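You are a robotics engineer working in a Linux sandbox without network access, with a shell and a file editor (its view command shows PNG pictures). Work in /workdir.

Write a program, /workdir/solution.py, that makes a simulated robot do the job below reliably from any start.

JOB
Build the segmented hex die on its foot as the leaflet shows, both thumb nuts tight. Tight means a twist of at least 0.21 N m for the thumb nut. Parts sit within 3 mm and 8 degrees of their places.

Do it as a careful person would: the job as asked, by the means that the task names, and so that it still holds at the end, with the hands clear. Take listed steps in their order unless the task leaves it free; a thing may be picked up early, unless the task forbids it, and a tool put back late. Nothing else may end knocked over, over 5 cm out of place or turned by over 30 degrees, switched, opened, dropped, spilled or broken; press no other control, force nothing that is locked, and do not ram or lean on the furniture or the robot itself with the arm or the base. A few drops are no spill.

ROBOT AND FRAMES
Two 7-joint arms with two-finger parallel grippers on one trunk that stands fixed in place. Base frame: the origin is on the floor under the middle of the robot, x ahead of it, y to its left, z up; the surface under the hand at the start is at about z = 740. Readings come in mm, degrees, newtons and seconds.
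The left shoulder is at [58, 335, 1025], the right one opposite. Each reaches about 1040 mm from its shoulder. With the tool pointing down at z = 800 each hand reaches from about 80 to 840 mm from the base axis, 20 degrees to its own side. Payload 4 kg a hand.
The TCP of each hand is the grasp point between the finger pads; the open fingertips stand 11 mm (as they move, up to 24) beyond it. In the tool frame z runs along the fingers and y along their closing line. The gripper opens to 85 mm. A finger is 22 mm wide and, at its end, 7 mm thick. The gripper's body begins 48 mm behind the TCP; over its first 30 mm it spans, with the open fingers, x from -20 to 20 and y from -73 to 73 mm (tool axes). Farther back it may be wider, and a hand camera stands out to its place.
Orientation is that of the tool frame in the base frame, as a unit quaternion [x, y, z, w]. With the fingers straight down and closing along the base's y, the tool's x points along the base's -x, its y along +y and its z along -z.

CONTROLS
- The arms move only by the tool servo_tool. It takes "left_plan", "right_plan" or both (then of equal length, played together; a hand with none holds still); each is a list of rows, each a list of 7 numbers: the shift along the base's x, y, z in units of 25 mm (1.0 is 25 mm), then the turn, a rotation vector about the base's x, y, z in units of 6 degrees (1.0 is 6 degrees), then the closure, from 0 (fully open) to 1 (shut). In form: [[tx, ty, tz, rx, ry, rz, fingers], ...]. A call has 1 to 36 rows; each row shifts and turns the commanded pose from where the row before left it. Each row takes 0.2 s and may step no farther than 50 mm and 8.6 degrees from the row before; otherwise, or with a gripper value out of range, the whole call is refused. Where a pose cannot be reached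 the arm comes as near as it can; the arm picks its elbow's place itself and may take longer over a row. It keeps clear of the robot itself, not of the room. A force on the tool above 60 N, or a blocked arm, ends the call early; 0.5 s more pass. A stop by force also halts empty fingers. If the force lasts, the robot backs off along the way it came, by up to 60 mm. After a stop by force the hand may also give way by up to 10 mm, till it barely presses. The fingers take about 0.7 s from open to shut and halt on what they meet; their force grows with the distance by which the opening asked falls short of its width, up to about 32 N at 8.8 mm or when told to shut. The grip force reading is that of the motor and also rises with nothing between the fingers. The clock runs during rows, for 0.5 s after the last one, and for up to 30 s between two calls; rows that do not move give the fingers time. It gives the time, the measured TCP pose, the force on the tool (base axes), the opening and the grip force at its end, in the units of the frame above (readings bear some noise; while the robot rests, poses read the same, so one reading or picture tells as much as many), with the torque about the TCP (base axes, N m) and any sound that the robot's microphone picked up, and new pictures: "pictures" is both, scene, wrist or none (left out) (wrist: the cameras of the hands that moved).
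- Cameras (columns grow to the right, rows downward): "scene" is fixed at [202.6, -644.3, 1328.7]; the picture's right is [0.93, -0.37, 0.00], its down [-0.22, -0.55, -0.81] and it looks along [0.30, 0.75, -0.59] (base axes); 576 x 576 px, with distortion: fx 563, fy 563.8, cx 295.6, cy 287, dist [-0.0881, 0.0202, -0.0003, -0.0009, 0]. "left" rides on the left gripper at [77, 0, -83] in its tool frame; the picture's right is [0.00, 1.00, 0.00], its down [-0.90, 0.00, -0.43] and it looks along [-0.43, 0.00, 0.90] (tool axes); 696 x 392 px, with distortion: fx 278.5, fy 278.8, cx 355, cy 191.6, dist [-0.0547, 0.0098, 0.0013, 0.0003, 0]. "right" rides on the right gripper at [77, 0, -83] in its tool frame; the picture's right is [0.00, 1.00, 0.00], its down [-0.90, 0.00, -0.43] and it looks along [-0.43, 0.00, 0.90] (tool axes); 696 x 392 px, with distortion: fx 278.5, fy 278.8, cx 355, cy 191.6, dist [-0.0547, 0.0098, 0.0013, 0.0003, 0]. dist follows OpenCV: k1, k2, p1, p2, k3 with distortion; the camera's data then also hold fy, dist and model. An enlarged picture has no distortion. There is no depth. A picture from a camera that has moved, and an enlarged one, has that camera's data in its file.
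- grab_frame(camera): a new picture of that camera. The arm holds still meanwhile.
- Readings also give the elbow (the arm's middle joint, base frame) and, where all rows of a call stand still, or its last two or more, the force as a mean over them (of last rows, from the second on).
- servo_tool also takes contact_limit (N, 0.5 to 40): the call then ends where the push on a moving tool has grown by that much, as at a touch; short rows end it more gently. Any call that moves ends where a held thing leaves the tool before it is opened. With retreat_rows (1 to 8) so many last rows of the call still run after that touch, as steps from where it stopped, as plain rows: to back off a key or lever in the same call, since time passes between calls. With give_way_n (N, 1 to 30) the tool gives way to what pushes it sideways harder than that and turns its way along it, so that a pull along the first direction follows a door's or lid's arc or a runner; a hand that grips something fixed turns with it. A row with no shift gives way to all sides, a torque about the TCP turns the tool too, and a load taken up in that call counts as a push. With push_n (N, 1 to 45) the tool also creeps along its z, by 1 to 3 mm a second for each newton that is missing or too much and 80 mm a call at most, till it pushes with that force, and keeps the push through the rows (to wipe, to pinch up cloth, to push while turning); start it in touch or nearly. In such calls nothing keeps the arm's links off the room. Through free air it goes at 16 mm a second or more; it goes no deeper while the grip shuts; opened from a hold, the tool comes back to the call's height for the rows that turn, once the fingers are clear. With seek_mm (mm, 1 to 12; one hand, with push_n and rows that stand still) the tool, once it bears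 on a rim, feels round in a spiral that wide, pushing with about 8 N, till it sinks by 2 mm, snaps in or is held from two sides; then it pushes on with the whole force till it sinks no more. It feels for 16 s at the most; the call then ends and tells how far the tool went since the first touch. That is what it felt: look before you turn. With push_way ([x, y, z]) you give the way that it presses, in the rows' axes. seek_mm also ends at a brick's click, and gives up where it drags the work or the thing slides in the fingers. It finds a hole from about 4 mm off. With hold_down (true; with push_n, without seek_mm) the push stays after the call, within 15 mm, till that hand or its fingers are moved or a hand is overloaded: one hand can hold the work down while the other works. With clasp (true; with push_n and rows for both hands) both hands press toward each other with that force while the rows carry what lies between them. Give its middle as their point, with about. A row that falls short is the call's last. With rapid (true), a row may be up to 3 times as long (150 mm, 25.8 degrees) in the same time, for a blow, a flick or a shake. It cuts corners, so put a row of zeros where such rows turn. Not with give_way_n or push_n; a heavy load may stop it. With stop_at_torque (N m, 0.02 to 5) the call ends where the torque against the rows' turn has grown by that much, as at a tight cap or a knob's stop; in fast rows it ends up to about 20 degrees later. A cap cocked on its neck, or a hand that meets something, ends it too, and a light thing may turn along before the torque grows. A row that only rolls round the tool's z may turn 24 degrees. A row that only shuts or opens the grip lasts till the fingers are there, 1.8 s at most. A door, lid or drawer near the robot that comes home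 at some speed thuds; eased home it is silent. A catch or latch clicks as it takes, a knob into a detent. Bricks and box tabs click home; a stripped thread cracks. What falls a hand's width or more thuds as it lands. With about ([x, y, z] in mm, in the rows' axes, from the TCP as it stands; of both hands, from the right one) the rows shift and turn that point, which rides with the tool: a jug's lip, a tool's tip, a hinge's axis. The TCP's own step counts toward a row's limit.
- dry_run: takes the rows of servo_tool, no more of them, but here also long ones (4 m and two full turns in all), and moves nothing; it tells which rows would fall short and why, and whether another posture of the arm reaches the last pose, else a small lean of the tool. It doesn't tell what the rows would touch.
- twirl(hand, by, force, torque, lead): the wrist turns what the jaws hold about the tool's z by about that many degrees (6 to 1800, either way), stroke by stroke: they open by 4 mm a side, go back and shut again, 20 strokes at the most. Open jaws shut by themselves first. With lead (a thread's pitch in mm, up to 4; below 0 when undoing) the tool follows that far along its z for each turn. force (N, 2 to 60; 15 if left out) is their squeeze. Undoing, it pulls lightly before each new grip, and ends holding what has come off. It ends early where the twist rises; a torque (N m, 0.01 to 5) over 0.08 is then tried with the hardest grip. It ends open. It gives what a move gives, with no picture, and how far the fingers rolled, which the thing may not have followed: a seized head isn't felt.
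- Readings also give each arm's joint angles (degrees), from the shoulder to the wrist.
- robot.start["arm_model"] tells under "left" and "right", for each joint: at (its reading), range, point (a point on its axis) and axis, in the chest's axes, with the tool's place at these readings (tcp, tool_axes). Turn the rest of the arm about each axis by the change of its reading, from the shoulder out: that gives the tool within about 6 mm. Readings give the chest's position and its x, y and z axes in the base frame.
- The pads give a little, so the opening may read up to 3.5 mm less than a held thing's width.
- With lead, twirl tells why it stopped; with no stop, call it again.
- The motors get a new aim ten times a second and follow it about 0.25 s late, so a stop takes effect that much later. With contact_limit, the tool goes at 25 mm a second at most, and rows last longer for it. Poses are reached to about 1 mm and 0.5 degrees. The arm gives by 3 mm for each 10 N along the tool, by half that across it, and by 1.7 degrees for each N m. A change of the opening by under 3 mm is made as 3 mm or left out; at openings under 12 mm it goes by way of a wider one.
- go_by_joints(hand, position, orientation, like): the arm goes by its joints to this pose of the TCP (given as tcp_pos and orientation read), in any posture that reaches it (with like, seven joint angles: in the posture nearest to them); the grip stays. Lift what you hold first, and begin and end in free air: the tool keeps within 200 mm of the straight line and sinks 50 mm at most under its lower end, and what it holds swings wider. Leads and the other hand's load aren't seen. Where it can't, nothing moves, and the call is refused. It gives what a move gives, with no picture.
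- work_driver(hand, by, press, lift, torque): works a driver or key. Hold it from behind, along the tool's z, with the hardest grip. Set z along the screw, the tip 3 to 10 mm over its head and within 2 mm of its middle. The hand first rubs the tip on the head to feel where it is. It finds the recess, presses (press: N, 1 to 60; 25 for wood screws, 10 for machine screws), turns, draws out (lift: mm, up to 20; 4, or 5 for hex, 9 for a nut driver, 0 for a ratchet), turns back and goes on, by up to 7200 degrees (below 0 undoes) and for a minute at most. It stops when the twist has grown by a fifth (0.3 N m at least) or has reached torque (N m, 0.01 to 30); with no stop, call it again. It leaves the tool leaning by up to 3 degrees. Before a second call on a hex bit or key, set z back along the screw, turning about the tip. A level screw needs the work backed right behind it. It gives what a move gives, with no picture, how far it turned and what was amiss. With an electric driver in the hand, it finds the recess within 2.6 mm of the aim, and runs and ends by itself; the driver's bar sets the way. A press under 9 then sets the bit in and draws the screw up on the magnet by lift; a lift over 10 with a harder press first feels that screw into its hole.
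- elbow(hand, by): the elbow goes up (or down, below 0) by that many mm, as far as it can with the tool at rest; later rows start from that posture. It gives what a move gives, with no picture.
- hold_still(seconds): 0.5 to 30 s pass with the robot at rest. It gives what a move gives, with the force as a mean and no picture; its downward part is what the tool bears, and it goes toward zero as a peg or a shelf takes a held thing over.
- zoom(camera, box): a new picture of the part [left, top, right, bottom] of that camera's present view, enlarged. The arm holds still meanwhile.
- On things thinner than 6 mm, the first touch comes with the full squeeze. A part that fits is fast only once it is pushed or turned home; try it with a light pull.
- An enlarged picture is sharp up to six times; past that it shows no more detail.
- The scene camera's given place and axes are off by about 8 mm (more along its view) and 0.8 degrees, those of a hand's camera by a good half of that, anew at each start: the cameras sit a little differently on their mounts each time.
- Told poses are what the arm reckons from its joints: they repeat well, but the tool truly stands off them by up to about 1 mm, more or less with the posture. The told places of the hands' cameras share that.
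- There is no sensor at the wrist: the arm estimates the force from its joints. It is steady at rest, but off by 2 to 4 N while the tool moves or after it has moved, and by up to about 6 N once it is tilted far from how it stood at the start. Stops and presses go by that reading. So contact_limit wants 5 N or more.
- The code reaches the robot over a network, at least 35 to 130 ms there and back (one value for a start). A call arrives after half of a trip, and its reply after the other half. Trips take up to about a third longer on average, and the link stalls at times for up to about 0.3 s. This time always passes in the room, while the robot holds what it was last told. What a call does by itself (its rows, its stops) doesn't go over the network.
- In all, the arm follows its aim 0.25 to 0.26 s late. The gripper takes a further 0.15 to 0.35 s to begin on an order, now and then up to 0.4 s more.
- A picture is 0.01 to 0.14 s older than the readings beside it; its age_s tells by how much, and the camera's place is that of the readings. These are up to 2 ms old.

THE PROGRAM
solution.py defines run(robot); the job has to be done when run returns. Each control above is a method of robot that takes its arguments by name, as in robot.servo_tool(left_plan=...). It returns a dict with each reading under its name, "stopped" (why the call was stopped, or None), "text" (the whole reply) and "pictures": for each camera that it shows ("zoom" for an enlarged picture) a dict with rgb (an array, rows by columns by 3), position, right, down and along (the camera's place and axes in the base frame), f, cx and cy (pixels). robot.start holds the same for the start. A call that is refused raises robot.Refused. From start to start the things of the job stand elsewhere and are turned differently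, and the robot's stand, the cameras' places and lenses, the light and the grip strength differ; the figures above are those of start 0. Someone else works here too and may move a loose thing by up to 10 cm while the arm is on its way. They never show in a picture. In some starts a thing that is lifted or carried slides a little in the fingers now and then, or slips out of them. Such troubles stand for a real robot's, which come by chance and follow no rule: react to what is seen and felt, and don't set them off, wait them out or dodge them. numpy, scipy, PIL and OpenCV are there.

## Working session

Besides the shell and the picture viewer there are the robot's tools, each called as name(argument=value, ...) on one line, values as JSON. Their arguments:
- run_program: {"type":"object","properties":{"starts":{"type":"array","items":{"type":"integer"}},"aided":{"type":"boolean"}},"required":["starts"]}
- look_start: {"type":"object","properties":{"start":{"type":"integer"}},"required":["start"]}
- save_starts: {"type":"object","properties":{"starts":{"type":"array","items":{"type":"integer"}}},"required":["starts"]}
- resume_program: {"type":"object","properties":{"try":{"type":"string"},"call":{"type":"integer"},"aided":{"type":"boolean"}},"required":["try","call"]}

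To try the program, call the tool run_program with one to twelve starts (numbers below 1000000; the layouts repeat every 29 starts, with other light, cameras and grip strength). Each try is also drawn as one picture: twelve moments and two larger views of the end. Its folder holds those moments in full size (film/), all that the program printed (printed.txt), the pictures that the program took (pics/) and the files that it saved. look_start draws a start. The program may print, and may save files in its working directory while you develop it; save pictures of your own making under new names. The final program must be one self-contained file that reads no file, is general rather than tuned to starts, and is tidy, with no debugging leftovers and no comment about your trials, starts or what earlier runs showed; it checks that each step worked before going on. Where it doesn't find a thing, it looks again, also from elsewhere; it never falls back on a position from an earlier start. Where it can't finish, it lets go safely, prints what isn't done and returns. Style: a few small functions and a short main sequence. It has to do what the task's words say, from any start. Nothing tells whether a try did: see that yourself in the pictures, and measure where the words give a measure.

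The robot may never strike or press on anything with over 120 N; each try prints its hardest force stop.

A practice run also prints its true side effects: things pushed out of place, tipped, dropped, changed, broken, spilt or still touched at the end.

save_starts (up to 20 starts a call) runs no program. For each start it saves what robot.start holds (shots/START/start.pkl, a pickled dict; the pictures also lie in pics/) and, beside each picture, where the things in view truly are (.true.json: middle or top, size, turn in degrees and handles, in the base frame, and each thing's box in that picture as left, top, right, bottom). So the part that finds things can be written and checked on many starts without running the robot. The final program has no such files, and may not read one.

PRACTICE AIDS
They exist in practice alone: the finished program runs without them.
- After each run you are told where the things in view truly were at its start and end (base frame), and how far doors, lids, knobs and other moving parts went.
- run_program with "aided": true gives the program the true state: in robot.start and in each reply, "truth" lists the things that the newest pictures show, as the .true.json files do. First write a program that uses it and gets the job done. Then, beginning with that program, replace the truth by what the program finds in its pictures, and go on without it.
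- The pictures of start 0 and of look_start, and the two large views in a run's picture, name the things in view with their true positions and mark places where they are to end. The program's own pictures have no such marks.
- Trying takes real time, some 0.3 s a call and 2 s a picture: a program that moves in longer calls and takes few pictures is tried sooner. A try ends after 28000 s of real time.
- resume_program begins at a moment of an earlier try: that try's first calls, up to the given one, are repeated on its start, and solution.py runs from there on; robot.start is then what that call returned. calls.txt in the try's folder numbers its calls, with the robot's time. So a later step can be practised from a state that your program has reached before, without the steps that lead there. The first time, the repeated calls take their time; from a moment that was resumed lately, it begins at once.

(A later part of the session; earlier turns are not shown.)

```bash
cd /workdir; ls -la . src tmp; wc -l src/*.py; cat src/a_geom.py src/b_parts.py src/bb_parts.py
```

```text
.:
total 64
drwxr-xr-x  8 agent agent  4096 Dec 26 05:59 .
drwxr-xr-x 22 root  root   4096 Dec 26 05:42 ..
drwxr-xr-x  2 agent agent  4096 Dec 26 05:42 pics
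drwxr-xr-x 18 agent agent  4096 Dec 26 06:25 runs
drwxr-xr-x 22 agent agent  4096 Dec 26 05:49 shots
-rw-r--r--  1 agent agent 24595 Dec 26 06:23 solution.py
drwxr-xr-x  2 agent agent  4096 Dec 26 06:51 src
drwxr-xr-x  3 agent agent  4096 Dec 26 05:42 start0
drwxr-xr-x  2 agent agent  4096 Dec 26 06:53 tmp

src:
total 68
drwxr-xr-x 2 agent agent  4096 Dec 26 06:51 .
drwxr-xr-x 8 agent agent  4096 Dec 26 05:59 ..
-rw-r--r-- 1 agent agent  6754 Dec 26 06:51 a_geom.py
-rw-r--r-- 1 agent agent  2207 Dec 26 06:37 b_parts.py
-rw-r--r-- 1 agent agent  3299 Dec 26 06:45 bb_parts.py
-rw-r--r-- 1 agent agent 10445 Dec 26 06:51 c_see.py
-rw-r--r-- 1 agent agent  8469 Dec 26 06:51 d_bench.py
-rw-r--r-- 1 agent agent  5804 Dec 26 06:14 e_hand.py
-rw-r--r-- 1 agent agent  9077 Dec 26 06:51 f_plan.py

tmp:
total 15076
drwxr-xr-x 2 agent agent    4096 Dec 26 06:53 .
drwxr-xr-x 8 agent agent    4096 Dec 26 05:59 ..
-rw-r--r-- 1 agent agent  608765 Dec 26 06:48 a.png
-rw-r--r-- 1 agent agent 1578283 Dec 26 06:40 a0.png
-rw-r--r-- 1 agent agent 1486145 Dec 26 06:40 a6.png
-rw-r--r-- 1 agent agent 1267964 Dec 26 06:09 b.png
-rw-r--r-- 1 agent agent    1120 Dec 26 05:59 ba0.py
-rw-r--r-- 1 agent agent    2528 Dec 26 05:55 base0.py
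-rw-r--r-- 1 agent agent    2934 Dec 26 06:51 bench0.pkl
-rw-r--r-- 1 agent agent    2731 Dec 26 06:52 bench1.pkl
-rw-r--r-- 1 agent agent    2934 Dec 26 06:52 bench12.pkl
-rw-r--r-- 1 agent agent    2731 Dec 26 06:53 bench17.pkl
-rw-r--r-- 1 agent agent    2731 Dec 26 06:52 bench4.pkl
-rw-r--r-- 1 agent agent    3137 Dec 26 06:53 bench5.pkl
-rw-r--r-- 1 agent agent    2731 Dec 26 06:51 bench6.pkl
-rw-r--r-- 1 agent agent    3137 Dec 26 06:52 bench8.pkl
-rw-r--r-- 1 agent agent 1802119 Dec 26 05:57 c.png
-rw-r--r-- 1 agent agent    2064 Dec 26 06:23 collect.py
-rw-r--r-- 1 agent agent     472 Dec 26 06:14 dbg.py
-rw-r--r-- 1 agent agent     703 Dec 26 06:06 ik0.py
-rw-r--r-- 1 agent agent     706 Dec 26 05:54 kin0.py
-rw-r--r-- 1 agent agent 1479869 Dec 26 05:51 leaf.png
-rw-r--r-- 1 agent agent    1655 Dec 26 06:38 lib.py
-rw-r--r-- 1 agent agent     176 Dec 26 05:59 m0.npy
-rw-r--r-- 1 agent agent 3535638 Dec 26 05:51 m0.png
-rw-r--r-- 1 agent agent     176 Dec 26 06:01 m1.npy
-rw-r--r-- 1 agent agent 3518815 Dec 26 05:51 m10.png
-rw-r--r-- 1 agent agent     568 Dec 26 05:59 meas.py
-rw-r--r-- 1 agent agent    3627 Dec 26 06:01 meas2.py
-rw-r--r-- 1 agent agent    1339 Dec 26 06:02 models0.py
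-rw-r--r-- 1 agent agent    5381 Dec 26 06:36 mounts.pkl
-rw-r--r-- 1 agent agent    2013 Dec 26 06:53 o17.txt
-rw-r--r-- 1 agent agent    1859 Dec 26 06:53 o8.txt
-rw-r--r-- 1 agent agent     705 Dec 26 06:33 t1.py
-rw-r--r-- 1 agent agent    1969 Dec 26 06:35 t2.py
-rw-r--r-- 1 agent agent    1030 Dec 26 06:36 t3.py
-rw-r--r-- 1 agent agent    1432 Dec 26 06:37 t4.py
-rw-r--r-- 1 agent agent     893 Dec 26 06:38 t5.py
-rw-r--r-- 1 agent agent    1203 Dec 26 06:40 t6.py
-rw-r--r-- 1 agent agent    1699 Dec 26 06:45 t7.py
-rw-r--r-- 1 agent agent     690 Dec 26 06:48 t8.py
-rw-r--r-- 1 agent agent    2070 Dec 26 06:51 t9.py
  170 src/a_geom.py
   50 src/b_parts.py
   58 src/bb_parts.py
  199 src/c_see.py
  171 src/d_bench.py
  117 src/e_hand.py
  192 src/f_plan.py
  957 total
import copy
import functools
import itertools

import cv2
import numpy as np
from scipy.spatial import ConvexHull
from scipy.spatial.transform import Rotation

# ---------------------------------------------------------------- geometry

X, Y, Z = np.eye(3)


def unit(v):
    v = np.asarray(v, float)
    return v / np.maximum(np.linalg.norm(v, axis=-1, keepdims=True), 1e-9)


def turn(axis, degrees):
    """Rotation matrix about an axis."""
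    return cv2.Rodrigues(unit(axis) * np.radians(degrees))[0]


def rotvec(matrix):
    """Rotation vector of a matrix, in degrees."""
    return Rotation.from_matrix(matrix).as_rotvec(degrees=True)


def pose(position=(0, 0, 0), rotation=np.eye(3)):
    T = np.eye(4)
    T[:3, :3], T[:3, 3] = rotation, position
    return T


def twist(v):
    """Small motion from a shift (mm) and a rotation vector (radians)."""
    return pose(v[:3], cv2.Rodrigues(np.array(v[3:6], float))[0])


def inverse(T):
    return pose(-T[:3, :3].T @ T[:3, 3], T[:3, :3].T)


def moved(T, points):
    return np.asarray(points, float) @ T[:3, :3].T + T[:3, 3]


def shifted(T, shift):
    return pose(T[:3, 3] + shift, T[:3, :3])


def angle_between(a, b):
    return np.degrees(np.arccos(np.clip(unit(a) @ unit(b), -1, 1)))


def aligning(a, b):
    """The smallest rotation that takes direction a to direction b."""
    axis = np.cross(a, b)
    if np.linalg.norm(axis) < 1e-6:
        axis = np.cross(a, [0.3, 0.9, 0.1])
    return turn(axis, angle_between(a, b))


RIDGE, VALLEY, SMOOTH = range(3)


class Loft:
    """A convex outline swept through a profile of (offset, height) pairs.

    The profile runs with the material on its left. `sides` holds (direction in degrees, distance)
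    of the outline's sides; without it the outline is a point, and the loft is a turned shape.
    """

    def __init__(self, profile, sides=None, at=(0, 0), hollow=False):
        self.profile, self.at, self.hollow = np.array(profile, float), np.array(at, float), hollow
        self.round = sides is None
        count = int(np.clip(self.profile[:, 0].max() * 3, 24, 60)) // 4 * 4
        sides = np.array([(360 * i / count, 0) for i in range(count)] if self.round else sides, float)
        self.normals = np.c_[np.cos(np.radians(sides[:, 0])), np.sin(np.radians(sides[:, 0]))]
        self.distances = sides[:, 1]

    def corners(self, offset, height):
        pairs = np.stack([self.normals, np.roll(self.normals, 1, 0)], 1)
        if self.round:
            flat = unit(pairs.sum(1)) * offset * (1 + 3.3 / len(pairs) ** 2)
        else:
            reach = np.c_[self.distances, np.roll(self.distances, 1)] + offset
            flat = np.linalg.solve(pairs, reach[..., None])[..., 0]
        return np.c_[flat + self.at, np.full(len(flat), height)]

    def edges(self):
        """Rows of (start, end, first face normal, second face normal, kind, ring)."""
        runs = np.diff(self.profile, axis=0)
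        faces = [np.c_[self.normals * dz, np.full(len(self.normals), -ds)] for ds, dz in unit(runs)]
        rings = [self.corners(*vertex) for vertex in self.profile]
        rows = []
        for k in range(1, len(runs)):
            bend = runs[k - 1, 0] * runs[k, 1] - runs[k - 1, 1] * runs[k, 0]
            rows += zip(rings[k], np.roll(rings[k], -1, 0), faces[k - 1], faces[k],
                        itertools.repeat(RIDGE if bend > 0 else VALLEY), itertools.repeat(k))
        for k in np.flatnonzero(runs[:, 1] > 2.5):
            before = np.roll(faces[k], 1, 0)
            kinds = np.where((faces[k] * before).sum(1) > 0.93, SMOOTH, RIDGE)
            rows += zip(rings[k], rings[k + 1], faces[k], before, kinds, itertools.repeat(-k))
        return rows

    def contains(self, points):
        flat = points[..., :2] - self.at
        if self.round:
            offset = np.hypot(flat[..., 0], flat[..., 1])
        else:
            offset = (flat @ self.normals.T - self.distances).max(-1)
        inside = np.zeros(offset.shape, bool)
        for (s0, z0), (s1, z1) in zip(self.profile, self.profile[1:]):
            if z0 != z1:
                share = (points[..., 2] - z0) / (z1 - z0)
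                inside ^= (share >= 0) & (share < 1) & (offset < s0 + share * (s1 - s0))
        return inside


class Shape:
    """A solid made of lofts, with points along its edges."""

    def __init__(self, *lofts, spacing=1.5):
        self.lofts = lofts
        rows = []
        for n, loft in enumerate(lofts):
            for start, end, first, second, kind, ring in loft.edges():
                length = np.linalg.norm(end - start)
                count = max(1, round(length / spacing))
                rows += [(start + (end - start) * (i + 0.5) / count, unit(end - start), first, second, kind,
                          length / count, n * 100 + ring) for i in range(count)]
        (self.points, self.tangents, self.first, self.second, self.kinds,
         self.lengths, self.rings) = map(np.array, zip(*rows))
        self.radius, self.sketches = np.linalg.norm(self.points, axis=1).max(), {}

    def contains(self, points):
        inside = np.zeros(points.shape[:-1], bool)
        for loft in self.lofts:
            inside = inside & ~loft.contains(points) if loft.hollow else inside | loft.contains(points)
        return inside

    def hides(self, points, eye):
        """Which of the points, given in the shape's frame, it hides from the eye."""
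        rays = unit(eye - points)
        near = np.linalg.norm(np.cross(points, rays), axis=1) < self.radius
        hidden = np.zeros(len(points), bool)
        steps = np.cumsum(np.linspace(0.7, 5, 34))[:, None, None]
        hidden[near] = self.contains(points[near] + steps * rays[near]).any(0)
        return hidden

    def visible(self, eye):
        """Indices of the edge points that show from the eye, given in the shape's frame."""
        rays = unit(eye - self.points)
        a, b = (rays * self.first).sum(1), (rays * self.second).sum(1)
        shown = np.select([self.kinds == RIDGE, self.kinds == VALLEY], [np.maximum(a, b) > 0.03, np.minimum(a, b) > 0.03],
                          a * b < 0)
        index = np.flatnonzero(shown)
        lifted = self.points[index] + 0.25 * unit(self.first[index] + self.second[index])
        return index[~self.hides(lifted, eye)]

    def sketch(self, eye):
        """A thinned set of the edge points that show from about that side."""
        key = tuple(np.round(unit(eye) * 9))
        if key not in self.sketches:
            index = self.visible(unit(key) * 400)
            cells = np.round(np.c_[self.points[index] / 4, np.abs(self.tangents[index]) * 1.4])
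            self.sketches[key] = index[np.unique(cells, axis=0, return_index=True)[1]]
        return self.sketches[key]


# ---------------------------------------------------------------- the kit

def hexagon(apothem):
    return [(60 * i, apothem) for i in range(6)]


def rectangle(half_length, half_width):
    return [(0, half_length), (90, half_width), (180, half_length), (270, half_width)]


def prism(sides, low, high, chamfer, at=(0, 0)):
    c = chamfer
    return Loft([(-c - 1, low), (-c, low), (0, low + c), (0, high - c), (-c, high), (-c - 1, high)], sides, at)


def tube(inner, outer, half, inner_chamfer, outer_chamfer):
    a, b, middle = inner_chamfer, outer_chamfer, (inner + outer) / 2
    return Loft([(middle, -half), (outer - b, -half), (outer, b - half), (outer, half - b), (outer - b, half),
                 (inner + a, half), (inner, half - a), (inner, a - half), (inner + a, -half), (middle, -half)])


def bore(radius, half, x=0):
    return Loft([(radius + 2, half), (radius + 1, half), (radius, half - 1), (radius, 1 - half),
                 (radius + 1, -half), (radius + 2, -half)], at=(x, 0), hollow=True)


def stud(x):
    return Loft([(9, 0), (7, 0), (7, 36.5), (6.5, 37), (4, 37), (4, 58.1), (3, 60), (0, 60)], at=(x, 0))


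STUD_X, STUD_TOP = 50, 60
BOARD_Z, TABLE_Z = -24, -36
BOARD_HALF = np.array([290, 130])
SEGMENT_RADIUS = 17.15

FOOT = Shape(prism(rectangle(66, 40), BOARD_Z, 0, 0.6),
             Loft([(27, 0), (25.5, 0), (24.35, -1.15), (24.35, -8), (0, -8)], hollow=True),
             Loft([(2, -8), (0, -8), (0, -1.15), (-1.15, 0), (-3, 0)], hexagon(10.17)),
             stud(-STUD_X), stud(STUD_X), spacing=2.5)
SEGMENT = Shape(prism([(a, 23.81 - SEGMENT_RADIUS * np.cos(np.radians(a))) for a in range(-25, 26, 10)]
                      + [(120, 8.465), (180, 6.8), (240, 8.465)], -18, 18, 0.9))
RING = Shape(tube(24.45, 29.5, 13, 1.4, 0.6))
BAR = Shape(prism(hexagon(10), -30, 30, 1.45))
WASHER = Shape(tube(12.2, 23.4, 4.5, 1, 0.6))
PLATE = Shape(prism(rectangle(63, 22), -4.5, 4.5, 0.6), bore(12.45, 4.5), bore(4.65, 4.5, -STUD_X),
              bore(4.65, 4.5, STUD_X), spacing=2.5)
NUT = Shape(Loft([(6, -8), (7.4, -8), (8, -7.4), (8, -2), (13.1, -2), (13.7, -1.3), (13.7, 7.3), (13.1, 8),
                  (4.9, 8), (4.3, 7.4), (4.3, -7.4), (4.9, -8), (6, -8)]))
LEAFLET_HALF, LEAFLET_LEAN = np.array([148.5, 210]), 30
LEAFLET = Shape(prism(rectangle(*LEAFLET_HALF), -1, 0, 0.2), spacing=6)


class Part:
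    """A kind of thing.

    stances: the ways it rests, as (its own direction that points down, the range of yaw that looks different).
    folds, flips: its symmetry about its axis, and whether it is the same upside down.
    pinches: the turns about its axis at which the jaws can hold it; the first suits building it in.
    tips: how high over its middle the fingertips may be for that, the best first.
    """

    def __init__(self, name, shape, stances, count=1, folds=1, flips=True, pinches=(0,), tips=()):
        self.name, self.shape, self.count, self.pinches, self.tips = name, shape, count, pinches, tips
        self.round, self.flips = folds > 6, flips
        self.spins = [pose(rotation=turn(Z, 360 * k / folds)) for k in range(folds)]
        self.planes = ConvexHull(shape.points).equations
        outside = np.flatnonzero(~self.encloses(shape.points, 0.3))
        outside = outside[np.unique(np.round(shape.points[outside] / 3), axis=0, return_index=True)[1]]
        self.hull, self.normals = shape.points[outside], (shape.first + shape.second)[outside]
        self.half = shape.points[:, 2].max()
        step = np.clip(230 / shape.radius, 2, 20)
        self.rests = [[turn(Z, yaw) @ aligning(down, -Z)
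                       for yaw in np.linspace(-span / 2, span / 2, max(1, round(span / step)), endpoint=False)]
                      for down, span in stances]

    def encloses(self, points, depth=1):
        return (points @ self.planes[:, :3].T + self.planes[:, 3]).max(1) < -depth

    def alike(self, T):
        """The poses that look the same as this one."""
        if self.round and abs(T[2, 2]) < 0.995:
            T = T @ pose(rotation=turn(Z, np.degrees(np.arctan2(T[2, 1], T[2, 0]))))
        ends = [T, T @ pose(rotation=turn(X, 180))] if self.flips else [T]
        return [end @ spin for end in ends for spin in self.spins]


def tipped(degrees):
    return turn(Y, degrees) @ -Z


P_FOOT = Part("foot", FOOT, [(-Z, 180)])
P_LEAFLET = Part("leaflet", LEAFLET, [(tipped(90 - LEAFLET_LEAN), 40)])
P_SEGMENT = Part("segment", SEGMENT, [(-Z, 360), (X, 180), (-X, 180), (turn(Z, 120) @ X, 360)], count=6,
                 pinches=(90, 0, 60, 120), tips=(13,))
P_RING = Part("stress ring", RING, [(-Z, 0), (tipped(20), 360), (X, 180)], folds=24, tips=(-3, 3))
P_BAR = Part("hex bar", BAR, [(-Z, 60), (X, 180)], folds=6, pinches=(30, 0), tips=(8, 18))
P_WASHER = Part("washer", WASHER, [(-Z, 0), (tipped(25), 360), (X, 180)], folds=24, tips=(-2.8, -0.5))
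P_PLATE = Part("clamp plate", PLATE, [(-Z, 180)], folds=2, tips=(-2.8,))
P_NUT = Part("thumb nut", NUT, [(-Z, 0), (Z, 0), (tipped(24), 360), (tipped(50), 360), (X, 360)], count=2,
             folds=24, flips=False, tips=(-2.5, 0.5))
PARTS = P_SEGMENT, P_RING, P_BAR, P_WASHER, P_PLATE, P_NUT

# The leaflet's order, with each place in the foot's frame.
PLACES = [(P_SEGMENT, pose(rotation=turn(Z, 60 * k)) @ pose([SEGMENT_RADIUS + 0.15, 0, 10])) for k in range(6)] + [
    (P_RING, pose([0, 0, 13])), (P_BAR, pose([0, 0, 30])), (P_WASHER, pose([0, 0, 32.5])),
    (P_PLATE, pose([0, 0, 41.5])), (P_NUT, pose([-STUD_X, 0, 54])), (P_NUT, pose([STUD_X, 0, 54]))]
```

```bash
cd /workdir; cat src/c_see.py
```

```text
# ---------------------------------------------------------------- seeing

CAMERA_AXES = np.array([Y, unit([-0.9023, 0, -0.431]), unit([-0.431, 0, 0.9023])]).T
NOMINAL_MOUNT = pose([77, 0, -83], CAMERA_AXES)


DIRECTIONS, BORDER = 12, 60


class View:
    """An undistorted picture with the pose of the tool that took it."""

    def __init__(self, picture, tool, mount, gap):
        self.rgb, self.tool, self.mount, self.gap = picture["rgb"], tool, mount, gap
        self.focal, self.centre = picture["f"], np.array([picture["cx"], picture["cy"]])
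        self.size, self.camera = np.array(self.rgb.shape[1::-1]), tool @ mount
        self.eye, self.back = self.camera[:3, 3], inverse(self.camera)
        self.image = cv2.GaussianBlur(np.log(self.rgb.astype(np.float32) + 22), (0, 0), 0.8)
        steps = np.linalg.norm(self.image[::3, 2::3][:, :200] - self.image[::3, :-2:3][:, :200], axis=2) / 2
        self.faint = max(0.012, 2.5 * float(np.median(steps)))
        self.maps = self.shrink = None

    def project(self, points):
        seen = moved(self.back, points)
        return seen[..., :2] / np.maximum(seen[..., 2:], 1) * self.focal + self.centre

    def covers(self, pixels, margin=3):
        return ((pixels > margin) & (pixels < self.size - margin)).all(-1)

    def scale(self, point):
        """Pixels to the millimetre at a point."""
        return self.focal / max(moved(self.back, point)[2], 1)

    def map_edges(self, point):
        """Maps, for each direction, how much an edge near each cell stands out; cells are 0.7 mm at the point."""
        if self.maps is not None:
            return
        self.shrink = min(1, 1.4 / self.scale(point))
        image = cv2.resize(self.image, None, fx=self.shrink, fy=self.shrink, interpolation=cv2.INTER_AREA)
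        dx, dy = cv2.Sobel(image, -1, 1, 0, scale=1 / 8), cv2.Sobel(image, -1, 0, 1, scale=1 / 8)
        slopes = [np.linalg.norm(dx * float(np.cos(a)) + dy * float(np.sin(a)), axis=2)
                  for a in np.arange(DIRECTIONS) * np.pi / DIRECTIONS]
        free = np.ones(image.shape[:2], np.float32)
        for box in finger_boxes(self.gap):
            corners = self.project(moved(self.tool, list(itertools.product(*box.T)))) * self.shrink
            cv2.fillConvexPoly(free, cv2.convexHull(corners.astype(np.int32)), 0)
        free, maps = cv2.erode(free, np.ones((7, 7))), []
        for across, along in zip(slopes, np.roll(slopes, DIRECTIONS // 2, 0)):
            strength = np.maximum(across - 1.5 * along - 0.012, 0)
            near = cv2.GaussianBlur(cv2.dilate(strength / (strength + 0.03), np.ones((3, 3))), (0, 0), 1)
            maps.append(np.pad((near - 0.12 - 0.7 * cv2.blur(near, (25, 25))) * free, BORDER))
        self.maps = np.array(maps)

    def cells(self, pixels):
        """Flat indices of pixels in one of the edge maps."""
        cells = np.rint((pixels + 0.5) * self.shrink - 0.5).astype(np.int32) + BORDER
        return cells[..., 1] * self.maps.shape[2] + cells[..., 0]

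    def shown(self, shape, T, others=()):
        """Indices of the shape's edge points that neither it, the others nor the fingers hide."""
        index = shape.visible(moved(inverse(T), self.eye))
        points = moved(T, shape.points[index])
        keep = self.covers(self.project(points))
        keep &= ~behind_fingers(moved(inverse(self.tool), points), self.mount[:3, 3], self.gap)
        for other, place in others:
            back = inverse(place)
            keep[keep] = ~other.hides(moved(back, points[keep]), moved(back, self.eye))
        return index[keep]

    def probe(self, shape, T, index, reach):
        """Where the edge points fall, their normals, and the edges met along them within `reach` pixels."""
        points = moved(T, shape.points[index])
        pixels = self.project(points)
        run = (self.project(points + 0.1 * shape.tangents[index] @ T[:3, :3].T) - pixels) * 10
        along = unit(run)
        normals = along[:, ::-1] * [-1, 1]
        steps = np.arange(-np.ceil(reach) - 3, np.ceil(reach) + 3.5)
        lanes = []
        for side in (-2, 0, 2):
            grid = ((pixels + side * along)[:, None] + normals[:, None] * steps[:, None]).astype(np.float32)
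            lanes.append(cv2.remap(self.image, grid, None, cv2.INTER_LINEAR, borderMode=cv2.BORDER_REPLICATE))
        profile = sum(lanes) / 3
        slope = np.linalg.norm(profile[:, 2:] - profile[:, :-2], axis=2) / 2
        sideways = np.linalg.norm(lanes[2] - lanes[0], axis=2)[:, 2:-2] / 4
        before, peak, after = slope[:, :-2], slope[:, 1:-1], slope[:, 2:]
        offsets = steps[2:-2] + np.clip(0.5 * (before - after) / np.minimum(before - 2 * peak + after, -1e-9), -.5, .5)
        strength = np.where((peak >= before) & (peak > after), np.maximum(peak - 1.5 * sideways - self.faint / 2, 0), 0)
        lengths = shape.lengths[index] * np.linalg.norm(run, axis=1) / self.scale(T[:3, 3])
        return points, normals, offsets, strength / (strength + self.faint), lengths


def finger_boxes(gap):
    """Corner pairs of boxes that hold the fingers and their links, in the tool's frame."""
    g, t = gap / 2, tip_reach(gap)
    one = np.array([[[-11, g, t - 38], [11, g + 7.3, t]],
                    [[-10, g, t - 45], [10, g + 14, t - 6]],
                    [[-19, g - 1, t - 58], [19, g + 15, t - 36]],
                    [[-14, g, t - 58], [14, g + 34, t - 42]],
                    [[-19, min(g, 20), t - 74], [19, min(g + 46, 76), t - 58]]])
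    other = one * [1, -1, 1]
    return np.concatenate([one, np.stack([other.min(1), other.max(1)], 1)])


def tip_reach(gap):
    """How far the fingertips stand beyond the TCP at an opening."""
    return np.sqrt(57.5 ** 2 - (gap / 2 - 5.7) ** 2) - 33.3


def behind_fingers(points, eye, gap):
    boxes = finger_boxes(gap) + np.array([[-0.4], [0.4]])
    rays = points - eye
    shares = (boxes[:, :, None] - eye) / np.where(np.abs(rays) < 1e-6, 1e-6, rays)
    enter, leave = shares.min(1).max(-1), shares.max(1).min(-1)
    return ((enter < leave) & (enter < 1)).any(0)


def sweep(shape, rotation, centres, views):
    """The edge evidence for the shape, turned so, at each of some places that lie close together."""
    middle, total = centres.mean(0), np.zeros(len(centres))
    for view in views:
        index = shape.sketch((view.eye - middle) @ rotation)
        points = middle + shape.points[index] @ rotation.T
        pixels = view.project(points)
        keep = view.covers(pixels, -BORDER / 3 / view.shrink)
        run = view.project(points[keep] + shape.tangents[index[keep]] @ rotation.T) - pixels[keep]
        direction = np.rint(np.arctan2(run[:, 0], -run[:, 1]) / np.pi * DIRECTIONS).astype(np.int32) % DIRECTIONS
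        cells = direction * view.maps[0].size + view.cells(pixels[keep]) - view.cells(view.project(middle))
        evidence = view.maps.take(cells[:, None] + view.cells(view.project(centres)), mode="clip")
        total += (np.linalg.norm(run, axis=1) / view.scale(middle)).astype(np.float32) @ evidence
    return total


def edge_rows(view, shape, T, index, blur):
    """Least-squares rows that draw the shape's edges to the picture's: points, directions, gaps, weights."""
    scale = view.scale(T[:3, 3])
    width = max(blur * scale, 0.8)
    points, normals, offsets, evidence, lengths = view.probe(shape, T, index, 2.5 * width)
    pull = evidence * np.exp(-0.5 * (offsets / width) ** 2)
    total = pull.sum(1) + 1e-9
    seen = moved(view.back, points)
    directions = np.c_[normals, -(normals * seen[:, :2]).sum(1) / seen[:, 2]] * (view.focal / seen[:, 2:] / scale)
    weights = lengths * total / (total + 0.25) * (scale / width) ** 2 * 0.25
    return points, directions @ view.camera[:3, :3].T, (pull * offsets).sum(1) / total / scale, weights


def support(shape, T, views, others=()):
    """How well the pictures bear a pose out: (evidence in mm of edge, share of the edges that are there)."""
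    found = expected = 0
    for view in views:
        index = view.shown(shape, T, others)
        if len(index):
            width = max(0.2 * view.scale(T[:3, 3]), 0.9)
            _, _, offsets, evidence, lengths = view.probe(shape, T, index, 2.5 * width)
            found += lengths @ (evidence * np.exp(-0.5 * (offsets / width) ** 2)).max(1)
            expected += lengths.sum()
    return found - 0.25 * expected, found / max(expected, 30)


def fit(shape, T, views, slack, blurs, others=(), anchor=None):
    """Moves a pose till the shape's edges lie on those in the pictures.

    `slack` tells how far it may stray from the anchor, along and about the base axes (mm, degrees).
    """
    anchor = T if anchor is None else anchor
    stiffness = np.diag(1 / np.r_[slack[:3], np.radians(slack[3:])] ** 2)
    damping = np.diag([1, 1, 1, 300, 300, 300]) * 0.02
    for step, blur in enumerate(blurs):
        if step % 3 == 0:
            shown = [(view, view.shown(shape, T, others)) for view in views]
        strayed = np.r_[T[:3, 3] - anchor[:3, 3], cv2.Rodrigues(T[:3, :3] @ anchor[:3, :3].T)[0][:, 0]]
        normal, push = stiffness + damping / blur ** 2, -stiffness @ strayed
        for view, index in shown:
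            if len(index):
                points, directions, gaps, weights = edge_rows(view, shape, T, index, blur)
                rows = np.c_[directions, np.cross(points - T[:3, 3], directions)]
                normal, push = normal + rows.T * weights @ rows, push + rows.T * weights @ gaps
        change = np.linalg.solve(normal, push)
        T = pose(T[:3, 3] + change[:3], cv2.Rodrigues(change[3:])[0] @ T[:3, :3])
    return T


COARSE, FINE = (2, 1.5, 1.2, 0.9, 0.7, 0.5, 0.35, 0.25, 0.2), (0.4, 0.3, 0.25, 0.2, 0.15, 0.15)


def polish(shape, T, views, slack, others=(), anchor=None):
    """A fine fit, begun from several sides, since every chamfer shows two edges."""
    anchor = T if anchor is None else anchor
    best = fit(shape, T, views, slack, FINE, others, anchor)
    score = support(shape, best, views, others)
    axes = views[0].camera[:3, :3]
    ray = unit(best[:3, 3] - views[0].camera[:3, 3])
    for shift in (*(sign * 0.8 * axes[:, k] for k in (0, 1) for sign in (1, -1)), 2 * ray, -2 * ray):
        trial = fit(shape, shifted(best, shift), views, slack, FINE, others, anchor)
        trial_score = support(shape, trial, views, others)
        if trial_score[0] > score[0]:
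            best, score = trial, trial_score
    return best, score
```

```bash
cd /workdir; cat src/d_bench.py src/e_hand.py
```

```text
# ---------------------------------------------------------------- what lies where

MAP_CORNER, MAP_SIZE = np.array([-100, -1000]), (1300, 2000)
FIXTURES = [(0, 0, *BOARD_HALF, BOARD_Z), (-240, 88, 5, 29, -16), (-160, 88, 5, 29, -16),
            (0, 0, 46, 49, -16), (0, 0, 74, 24, -16), (0, 0, 66, 40, 0)]
AROUND = np.array([[1, 1, 0], [-1, 1, 0], [-1, -1, 0], [1, -1, 0]])
PATCH = 72
LOOSE = np.array([4, 4, 2, 8, 8, 12.0])


class Thing:
    def __init__(self, part, place, evidence=0.0, share=0.0):
        self.part, self.pose, self.evidence, self.share = part, place, evidence, share

    @property
    def centre(self):
        return self.pose[:3, 3]

    @property
    def hull(self):
        return moved(self.pose, self.part.hull)

    def overlaps(self, other):
        if np.linalg.norm(self.centre - other.centre) > self.part.shape.radius + other.part.shape.radius:
            return False
        return any(b.part.encloses(moved(inverse(b.pose), a.centre + (a.hull - a.centre) * scale)).any()
                   for a, b in ((self, other), (other, self)) for scale in (0.2, 0.5, 0.8))


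def paint(heights, points):
    """Raises a height map, within the points' outline, to the highest of them."""
    cells = np.rint((points[:, :2] - MAP_CORNER) * 8).astype(np.int32)[:, ::-1]
    low, high = np.maximum(cells.min(0) // 8, 0), cells.max(0) // 8 + 2
    window = heights[low[1]:high[1], low[0]:high[0]]
    if window.size:
        outline = cv2.convexHull((cells - low * 8).astype(np.int32))
        inside = cv2.fillConvexPoly(np.zeros(window.shape, np.uint8), outline, 1, shift=3) > 0
        window[inside] = np.maximum(window[inside], points[:, 2].max())


def map_cells(points):
    return np.rint(points[..., :2]).astype(np.int32) @ np.array([MAP_SIZE[1], 1], np.int32)


def height_at(heights, points):
    return heights.take(map_cells(points[..., :2] - MAP_CORNER), mode="clip")


def widened(heights, margin):
    return cv2.dilate(heights, np.ones((2 * margin + 1, 2 * margin + 1)))


def settled(floor, part, rotation, places):
    """The centres at which a part, turned so, rests on a height map over these places."""
    points = part.hull @ rotation.T
    points = points[(points[:, 2] < points[:, 2].min() + 26) & (part.normals @ rotation[2] < 0)]
    under = floor.take(map_cells(places[:, :2] - MAP_CORNER) + map_cells(points)[:, None], mode="clip")
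    return np.c_[places[:, :2], (under - points[:, 2:].astype(np.float32)).max(0)]


def best_views(views, point, count=3):
    """The views that hold a point farthest inside their frames."""
    margins = [np.minimum(view.project(point), view.size - view.project(point)).min() / view.scale(point)
               for view in views]
    return [views[k] for k in np.argsort(margins)[::-1][:count] if margins[k] > 0]


def guesses(floor, parts, views, centre, patches, choose=best_views):
    """Coarse poses at which parts may lie, within some square patches about a centre; the likeliest first."""
    found, cells = [], np.arange(1.5, PATCH, 3) - PATCH / 2
    grid = np.dstack(np.meshgrid(cells, cells, [0])).reshape(-1, 3)
    for view in views:
        view.map_edges(centre)
    for i, j in itertools.product(*(np.arange(count) - (count - 1) / 2 for count in patches)):
        middle = centre + [PATCH * i, PATCH * j, 0]
        near = choose(views, middle)
        for part in parts if near else ():
            for rotations in part.rests:
                centres = [settled(floor, part, rotation, grid + middle) for rotation in rotations]
                scores = np.array([sweep(part.shape, *rest, near) for rest in zip(rotations, centres)]) / len(near)
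                best = scores.max(0).reshape(len(cells), -1)
                for k in np.flatnonzero((best == widened(best, 3)) & (best > 7)):
                    n = scores[:, k].argmax()
                    found.append(Thing(part, pose(centres[n][k], rotations[n]), scores[n, k]))
    return sorted(found, key=lambda thing: -thing.evidence)


def locate(part, height, views, centre, patches, slack):
    """The best fit of a large thing that stands at about a given height."""
    floor, found = np.full(MAP_SIZE, height, np.float32), [Thing(part, None)]
    for guess in guesses(floor, [part], views, centre, patches, lambda views, _: views)[:4]:
        place = fit(part.shape, guess.pose, views, np.array(slack), (4, 4, 3, 2.5) + COARSE)
        found.append(Thing(part, place, *support(part.shape, place, views)))
    return max(found, key=lambda thing: thing.evidence)


class Bench:
    """The foot on its board, the leaflet, the loose parts and those that are built in."""

    def __init__(self, foot):
        self.foot, self.loose, self.built = foot, [], {}
        self.ground = np.full(MAP_SIZE, foot[2, 3] + TABLE_Z, np.float32)
        for x, y, half_x, half_y, top in FIXTURES:
            paint(self.ground, moved(foot, AROUND * [half_x, half_y, 0] + [x, y, top]))
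        self.fixed = self.ground.copy()
        for x in (-STUD_X, STUD_X):
            paint(self.fixed, moved(foot, stud(x).corners(7, 37)))
            paint(self.fixed, moved(foot, stud(x).corners(4.5, STUD_TOP)))

    def stand_leaflet(self, panel):
        """Takes the leaflet, and the room behind its front, as an obstacle."""
        for x in np.arange(-LEAFLET_HALF[0], LEAFLET_HALF[0], 2):
            edge = moved(panel, [[x, LEAFLET_HALF[1] + 3, 1], [x, -LEAFLET_HALF[1] - 3, 1]])
            paint(self.fixed, np.r_[edge, edge - 200 * unit(panel[:3, 2] * [1, 1, 0])])

    def wanted(self, part):
        return part.count - sum(thing.part is part for thing in self.built.values())

    def likely(self, part):
        """The best-seen loose things of a kind, as many as are still wanted."""
        things = sorted((thing for thing in self.loose if thing.part is part), key=lambda thing: -thing.share)
        return things[:self.wanted(part)]

    def obstacles(self, but=None):
        heights = self.fixed.copy()
        for thing in itertools.chain(self.built.values(), *map(self.likely, PARTS)):
            if thing is not but:
                paint(heights, thing.hull)
        return heights

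    def hiders(self, but=None):
        return [(FOOT, self.foot)] + [(thing.part.shape, thing.pose) for thing in self.built.values()
                                      if thing is not but]

    def has_room(self, thing):
        """Whether a pose keeps out of the board, the foot, the leaflet and what is built."""
        core = thing.centre + (thing.hull - thing.centre) * 0.7
        over_pocket = np.linalg.norm((core - self.foot[:3, 3])[:, :2], axis=1) < 24
        return ((core[:, 2] + 2 + 8 * over_pocket > height_at(self.ground, core)).all()
                and height_at(self.fixed, thing.centre) == height_at(self.ground, thing.centre)
                and not any(map(thing.overlaps, self.built.values())))

    def refined(self, thing, views):
        shape, views = thing.part.shape, best_views(views, thing.centre)
        others = self.hiders() if np.linalg.norm(thing.centre - self.foot[:3, 3]) < 150 else ()
        place = fit(shape, thing.pose, views, LOOSE, COARSE[1:], others)
        evidence, share = support(shape, place, views, others)
        return Thing(thing.part, place, evidence / max(len(views), 1), share)

    def identify(self, views, centre, patches):
        """Finds the loose parts within some patches about a centre, in place of those known there."""
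        floor = self.ground.copy()
        for thing in self.built.values():
            paint(floor, thing.hull)
        parts = [part for part in PARTS if self.wanted(part)]
        trials = [guess for guess in guesses(-widened(-floor, 2), parts, views, centre, patches)
                  if guess.evidence > 0.4 * guess.part.shape.radius and self.has_room(guess)]

        def within(thing, margin):
            return (np.abs(thing.centre - centre)[:2] < np.array(patches) * PATCH / 2 + margin).all()

        trials += [thing for thing in self.loose if within(thing, 25)]
        found = []
        for thing in sorted((self.refined(trial, views) for trial in trials), key=lambda trial: -trial.evidence):
            if thing.share > 0.42 and self.has_room(thing) and not any(map(thing.overlaps, found)):
                found.append(thing)
        self.loose = found + [thing for thing in self.loose
                              if not within(thing, 0) and not any(map(thing.overlaps, found))]
        return found


# ---------------------------------------------------------------- the arms

UPPER_ARM, FOREARM, WRIST = 420.8, 314.3, 309.5
DOWN = np.diag([-1.0, 1.0, -1.0])
TOOL_AT_ZERO = np.diag([-1.0, -1.0, 1.0])
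FULL_GAP = 85


class Trouble(Exception):
    """A step did not go as meant."""


class Hand:
    def __init__(self, robot, side):
        self.robot, self.side, self.sign = robot, side, 1 if side == "left" else -1
        model = robot.start["arm_model"][side]
        self.chest = pose(robot.start["chest position"], np.array(robot.start["chest axes"]).T)
        self.shoulder = np.array(model["point"][1])
        self.limits = np.array(model["range"])
        self.signs = np.array([-self.sign, 1, self.sign, 1, self.sign, 1, self.sign])
        self.mount, self.closure = NOMINAL_MOUNT.copy(), 0.0
        self.read(robot.start)
        self.aim = self.pose

    def read(self, reply):
        self.reply, key = reply, self.side + "_"
        self.pose = pose(reply[key + "tcp_pos"], Rotation.from_quat(reply[key + "orientation"]).as_matrix())
        self.gap, self.joints = reply[key + "finger_gap"], np.array(reply[key + "joint angles"])
        self.force = np.array(reply.get(key + "mean force", reply[key + "contact_force"]))
        return reply["stopped"]

    def chain(self, joints):
        """The tool's pose, the elbow and the wrist at these joint angles."""
        q = joints * self.signs
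        upper = turn(Z, q[0]) @ turn(Y, q[1])
        lower = upper @ turn(Z, q[2]) @ turn(Y, q[3])
        tool = lower @ turn(Z, q[4]) @ turn(Y, q[5]) @ turn(Z, q[6]) @ TOOL_AT_ZERO
        elbow = self.shoulder + UPPER_ARM * upper[:, 2]
        wrist = elbow + FOREARM * lower[:, 2]
        return self.chest @ pose(wrist + WRIST * tool[:, 2], tool), *moved(self.chest, [elbow, wrist])

    def posture(self, T, swivels=(15, 0, 30, -15, 45, -30, 60)):
        """The easiest joint angles that reach a pose and their strain, or None and infinity."""
        T = inverse(self.chest) @ T
        span = T[:3, 3] - WRIST * T[:3, 2] - self.shoulder
        length, axis = np.linalg.norm(span), unit(span)
        best, least = None, np.inf
        if not 270 < length < UPPER_ARM + FOREARM - 8:
            return best, least
        along = (length ** 2 + UPPER_ARM ** 2 - FOREARM ** 2) / (2 * length)
        for swivel in swivels:
            out = turn(axis, -self.sign * swivel) @ unit(Z - axis * axis[2])
            elbow = axis * along + out * np.sqrt(UPPER_ARM ** 2 - along ** 2)
            q, frame = [], np.eye(3)
            for limb in (elbow, span - elbow, T[:3, 2]):
                x, y, z = frame.T @ unit(limb)
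                q += [np.degrees(np.arctan2(y, x)), np.degrees(np.arccos(np.clip(z, -1, 1)))]
                frame = frame @ turn(Z, q[-2]) @ turn(Y, q[-1])
            roll = frame.T @ T[:3, :3] @ TOOL_AT_ZERO
            joints = np.r_[q, np.degrees(np.arctan2(roll[1, 0], roll[0, 0]))] * self.signs
            room = np.minimum(joints - self.limits[:, 0], self.limits[:, 1] - joints).min()
            strain = abs(swivel - 15) / 60 + max(0, 25 - room) / 8 + max(0, 25 - q[5]) / 8
            if room > 7 and strain < least:
                best, least = joints, strain
        return best, least

    def rows(self, T, step, spin):
        shift, rotation = T[:3, 3] - self.aim[:3, 3], rotvec(T[:3, :3] @ self.aim[:3, :3].T)
        count = max(1, int(np.ceil(max(np.linalg.norm(shift) / step, np.linalg.norm(rotation) / spin))))
        return [[*map(float, shift / count / 25), *map(float, rotation / count / 6), self.closure]] * count

    def line(self, T, step=25, spin=7, rest=0, **options):
        """Moves straight to a pose; tells why it was stopped, if it was."""
        rows = self.rows(T, step, spin) + [[0] * 6 + [self.closure]] * rest
        for first in range(0, len(rows), 36):
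            stopped = self.read(self.robot.servo_tool(**{self.side + "_plan": rows[first:first + 36]}, **options))
            if stopped:
                self.aim = self.pose
                return stopped
        self.aim = T
        return None

    def jump(self, T, joints):
        quaternion = Rotation.from_matrix(T[:3, :3]).as_quat()
        stopped = self.read(self.robot.go_by_joints(hand=self.side, position=T[:3, 3].tolist(),
                                                    orientation=quaternion.tolist(), like=joints.tolist()))
        self.aim = self.pose if stopped else T
        return stopped

    def jaws(self, gap):
        self.closure = float(np.clip(1 - gap / FULL_GAP, 0, 1))
        return self.line(self.aim)

    def view(self, point, span):
        """An enlarged picture about a point, `span` mm high there."""
        lens = self.robot.start["pictures"][self.side]
        seen = moved(inverse(self.pose @ self.mount), point)
        size = np.array(lens["rgb"].shape[1::-1])
        half = size / 2 * np.clip(lens["f"] * span / seen[2] / size[1], 1 / 6, 1)
        middle = np.clip(seen[:2] / seen[2] * lens["f"] + [lens["cx"], lens["cy"]], half, size - half)
        box = np.round(np.r_[middle - half, middle + half]).astype(int).tolist()
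        picture = self.robot.zoom(camera=self.side, box=box)["pictures"]["zoom"]
        axes = np.array([picture["right"], picture["down"], picture["along"]]).T
        tool = pose(self.pose[:3, 3], Rotation.from_matrix(axes @ CAMERA_AXES.T).as_matrix())
        return View(picture, tool, self.mount, self.gap)


def upright_tool(position, yaw):
    return pose(position, turn(Z, yaw) @ DOWN)


def looking(point, yaw, height, ahead, aside):
    """The upright tool's pose whose camera is `height` over a point, which lies ahead of it and aside."""
    rotation = turn(Z, yaw) @ DOWN
    return pose(point - rotation @ (NOMINAL_MOUNT[:3, 3] + [-ahead, aside, height]), rotation)
```

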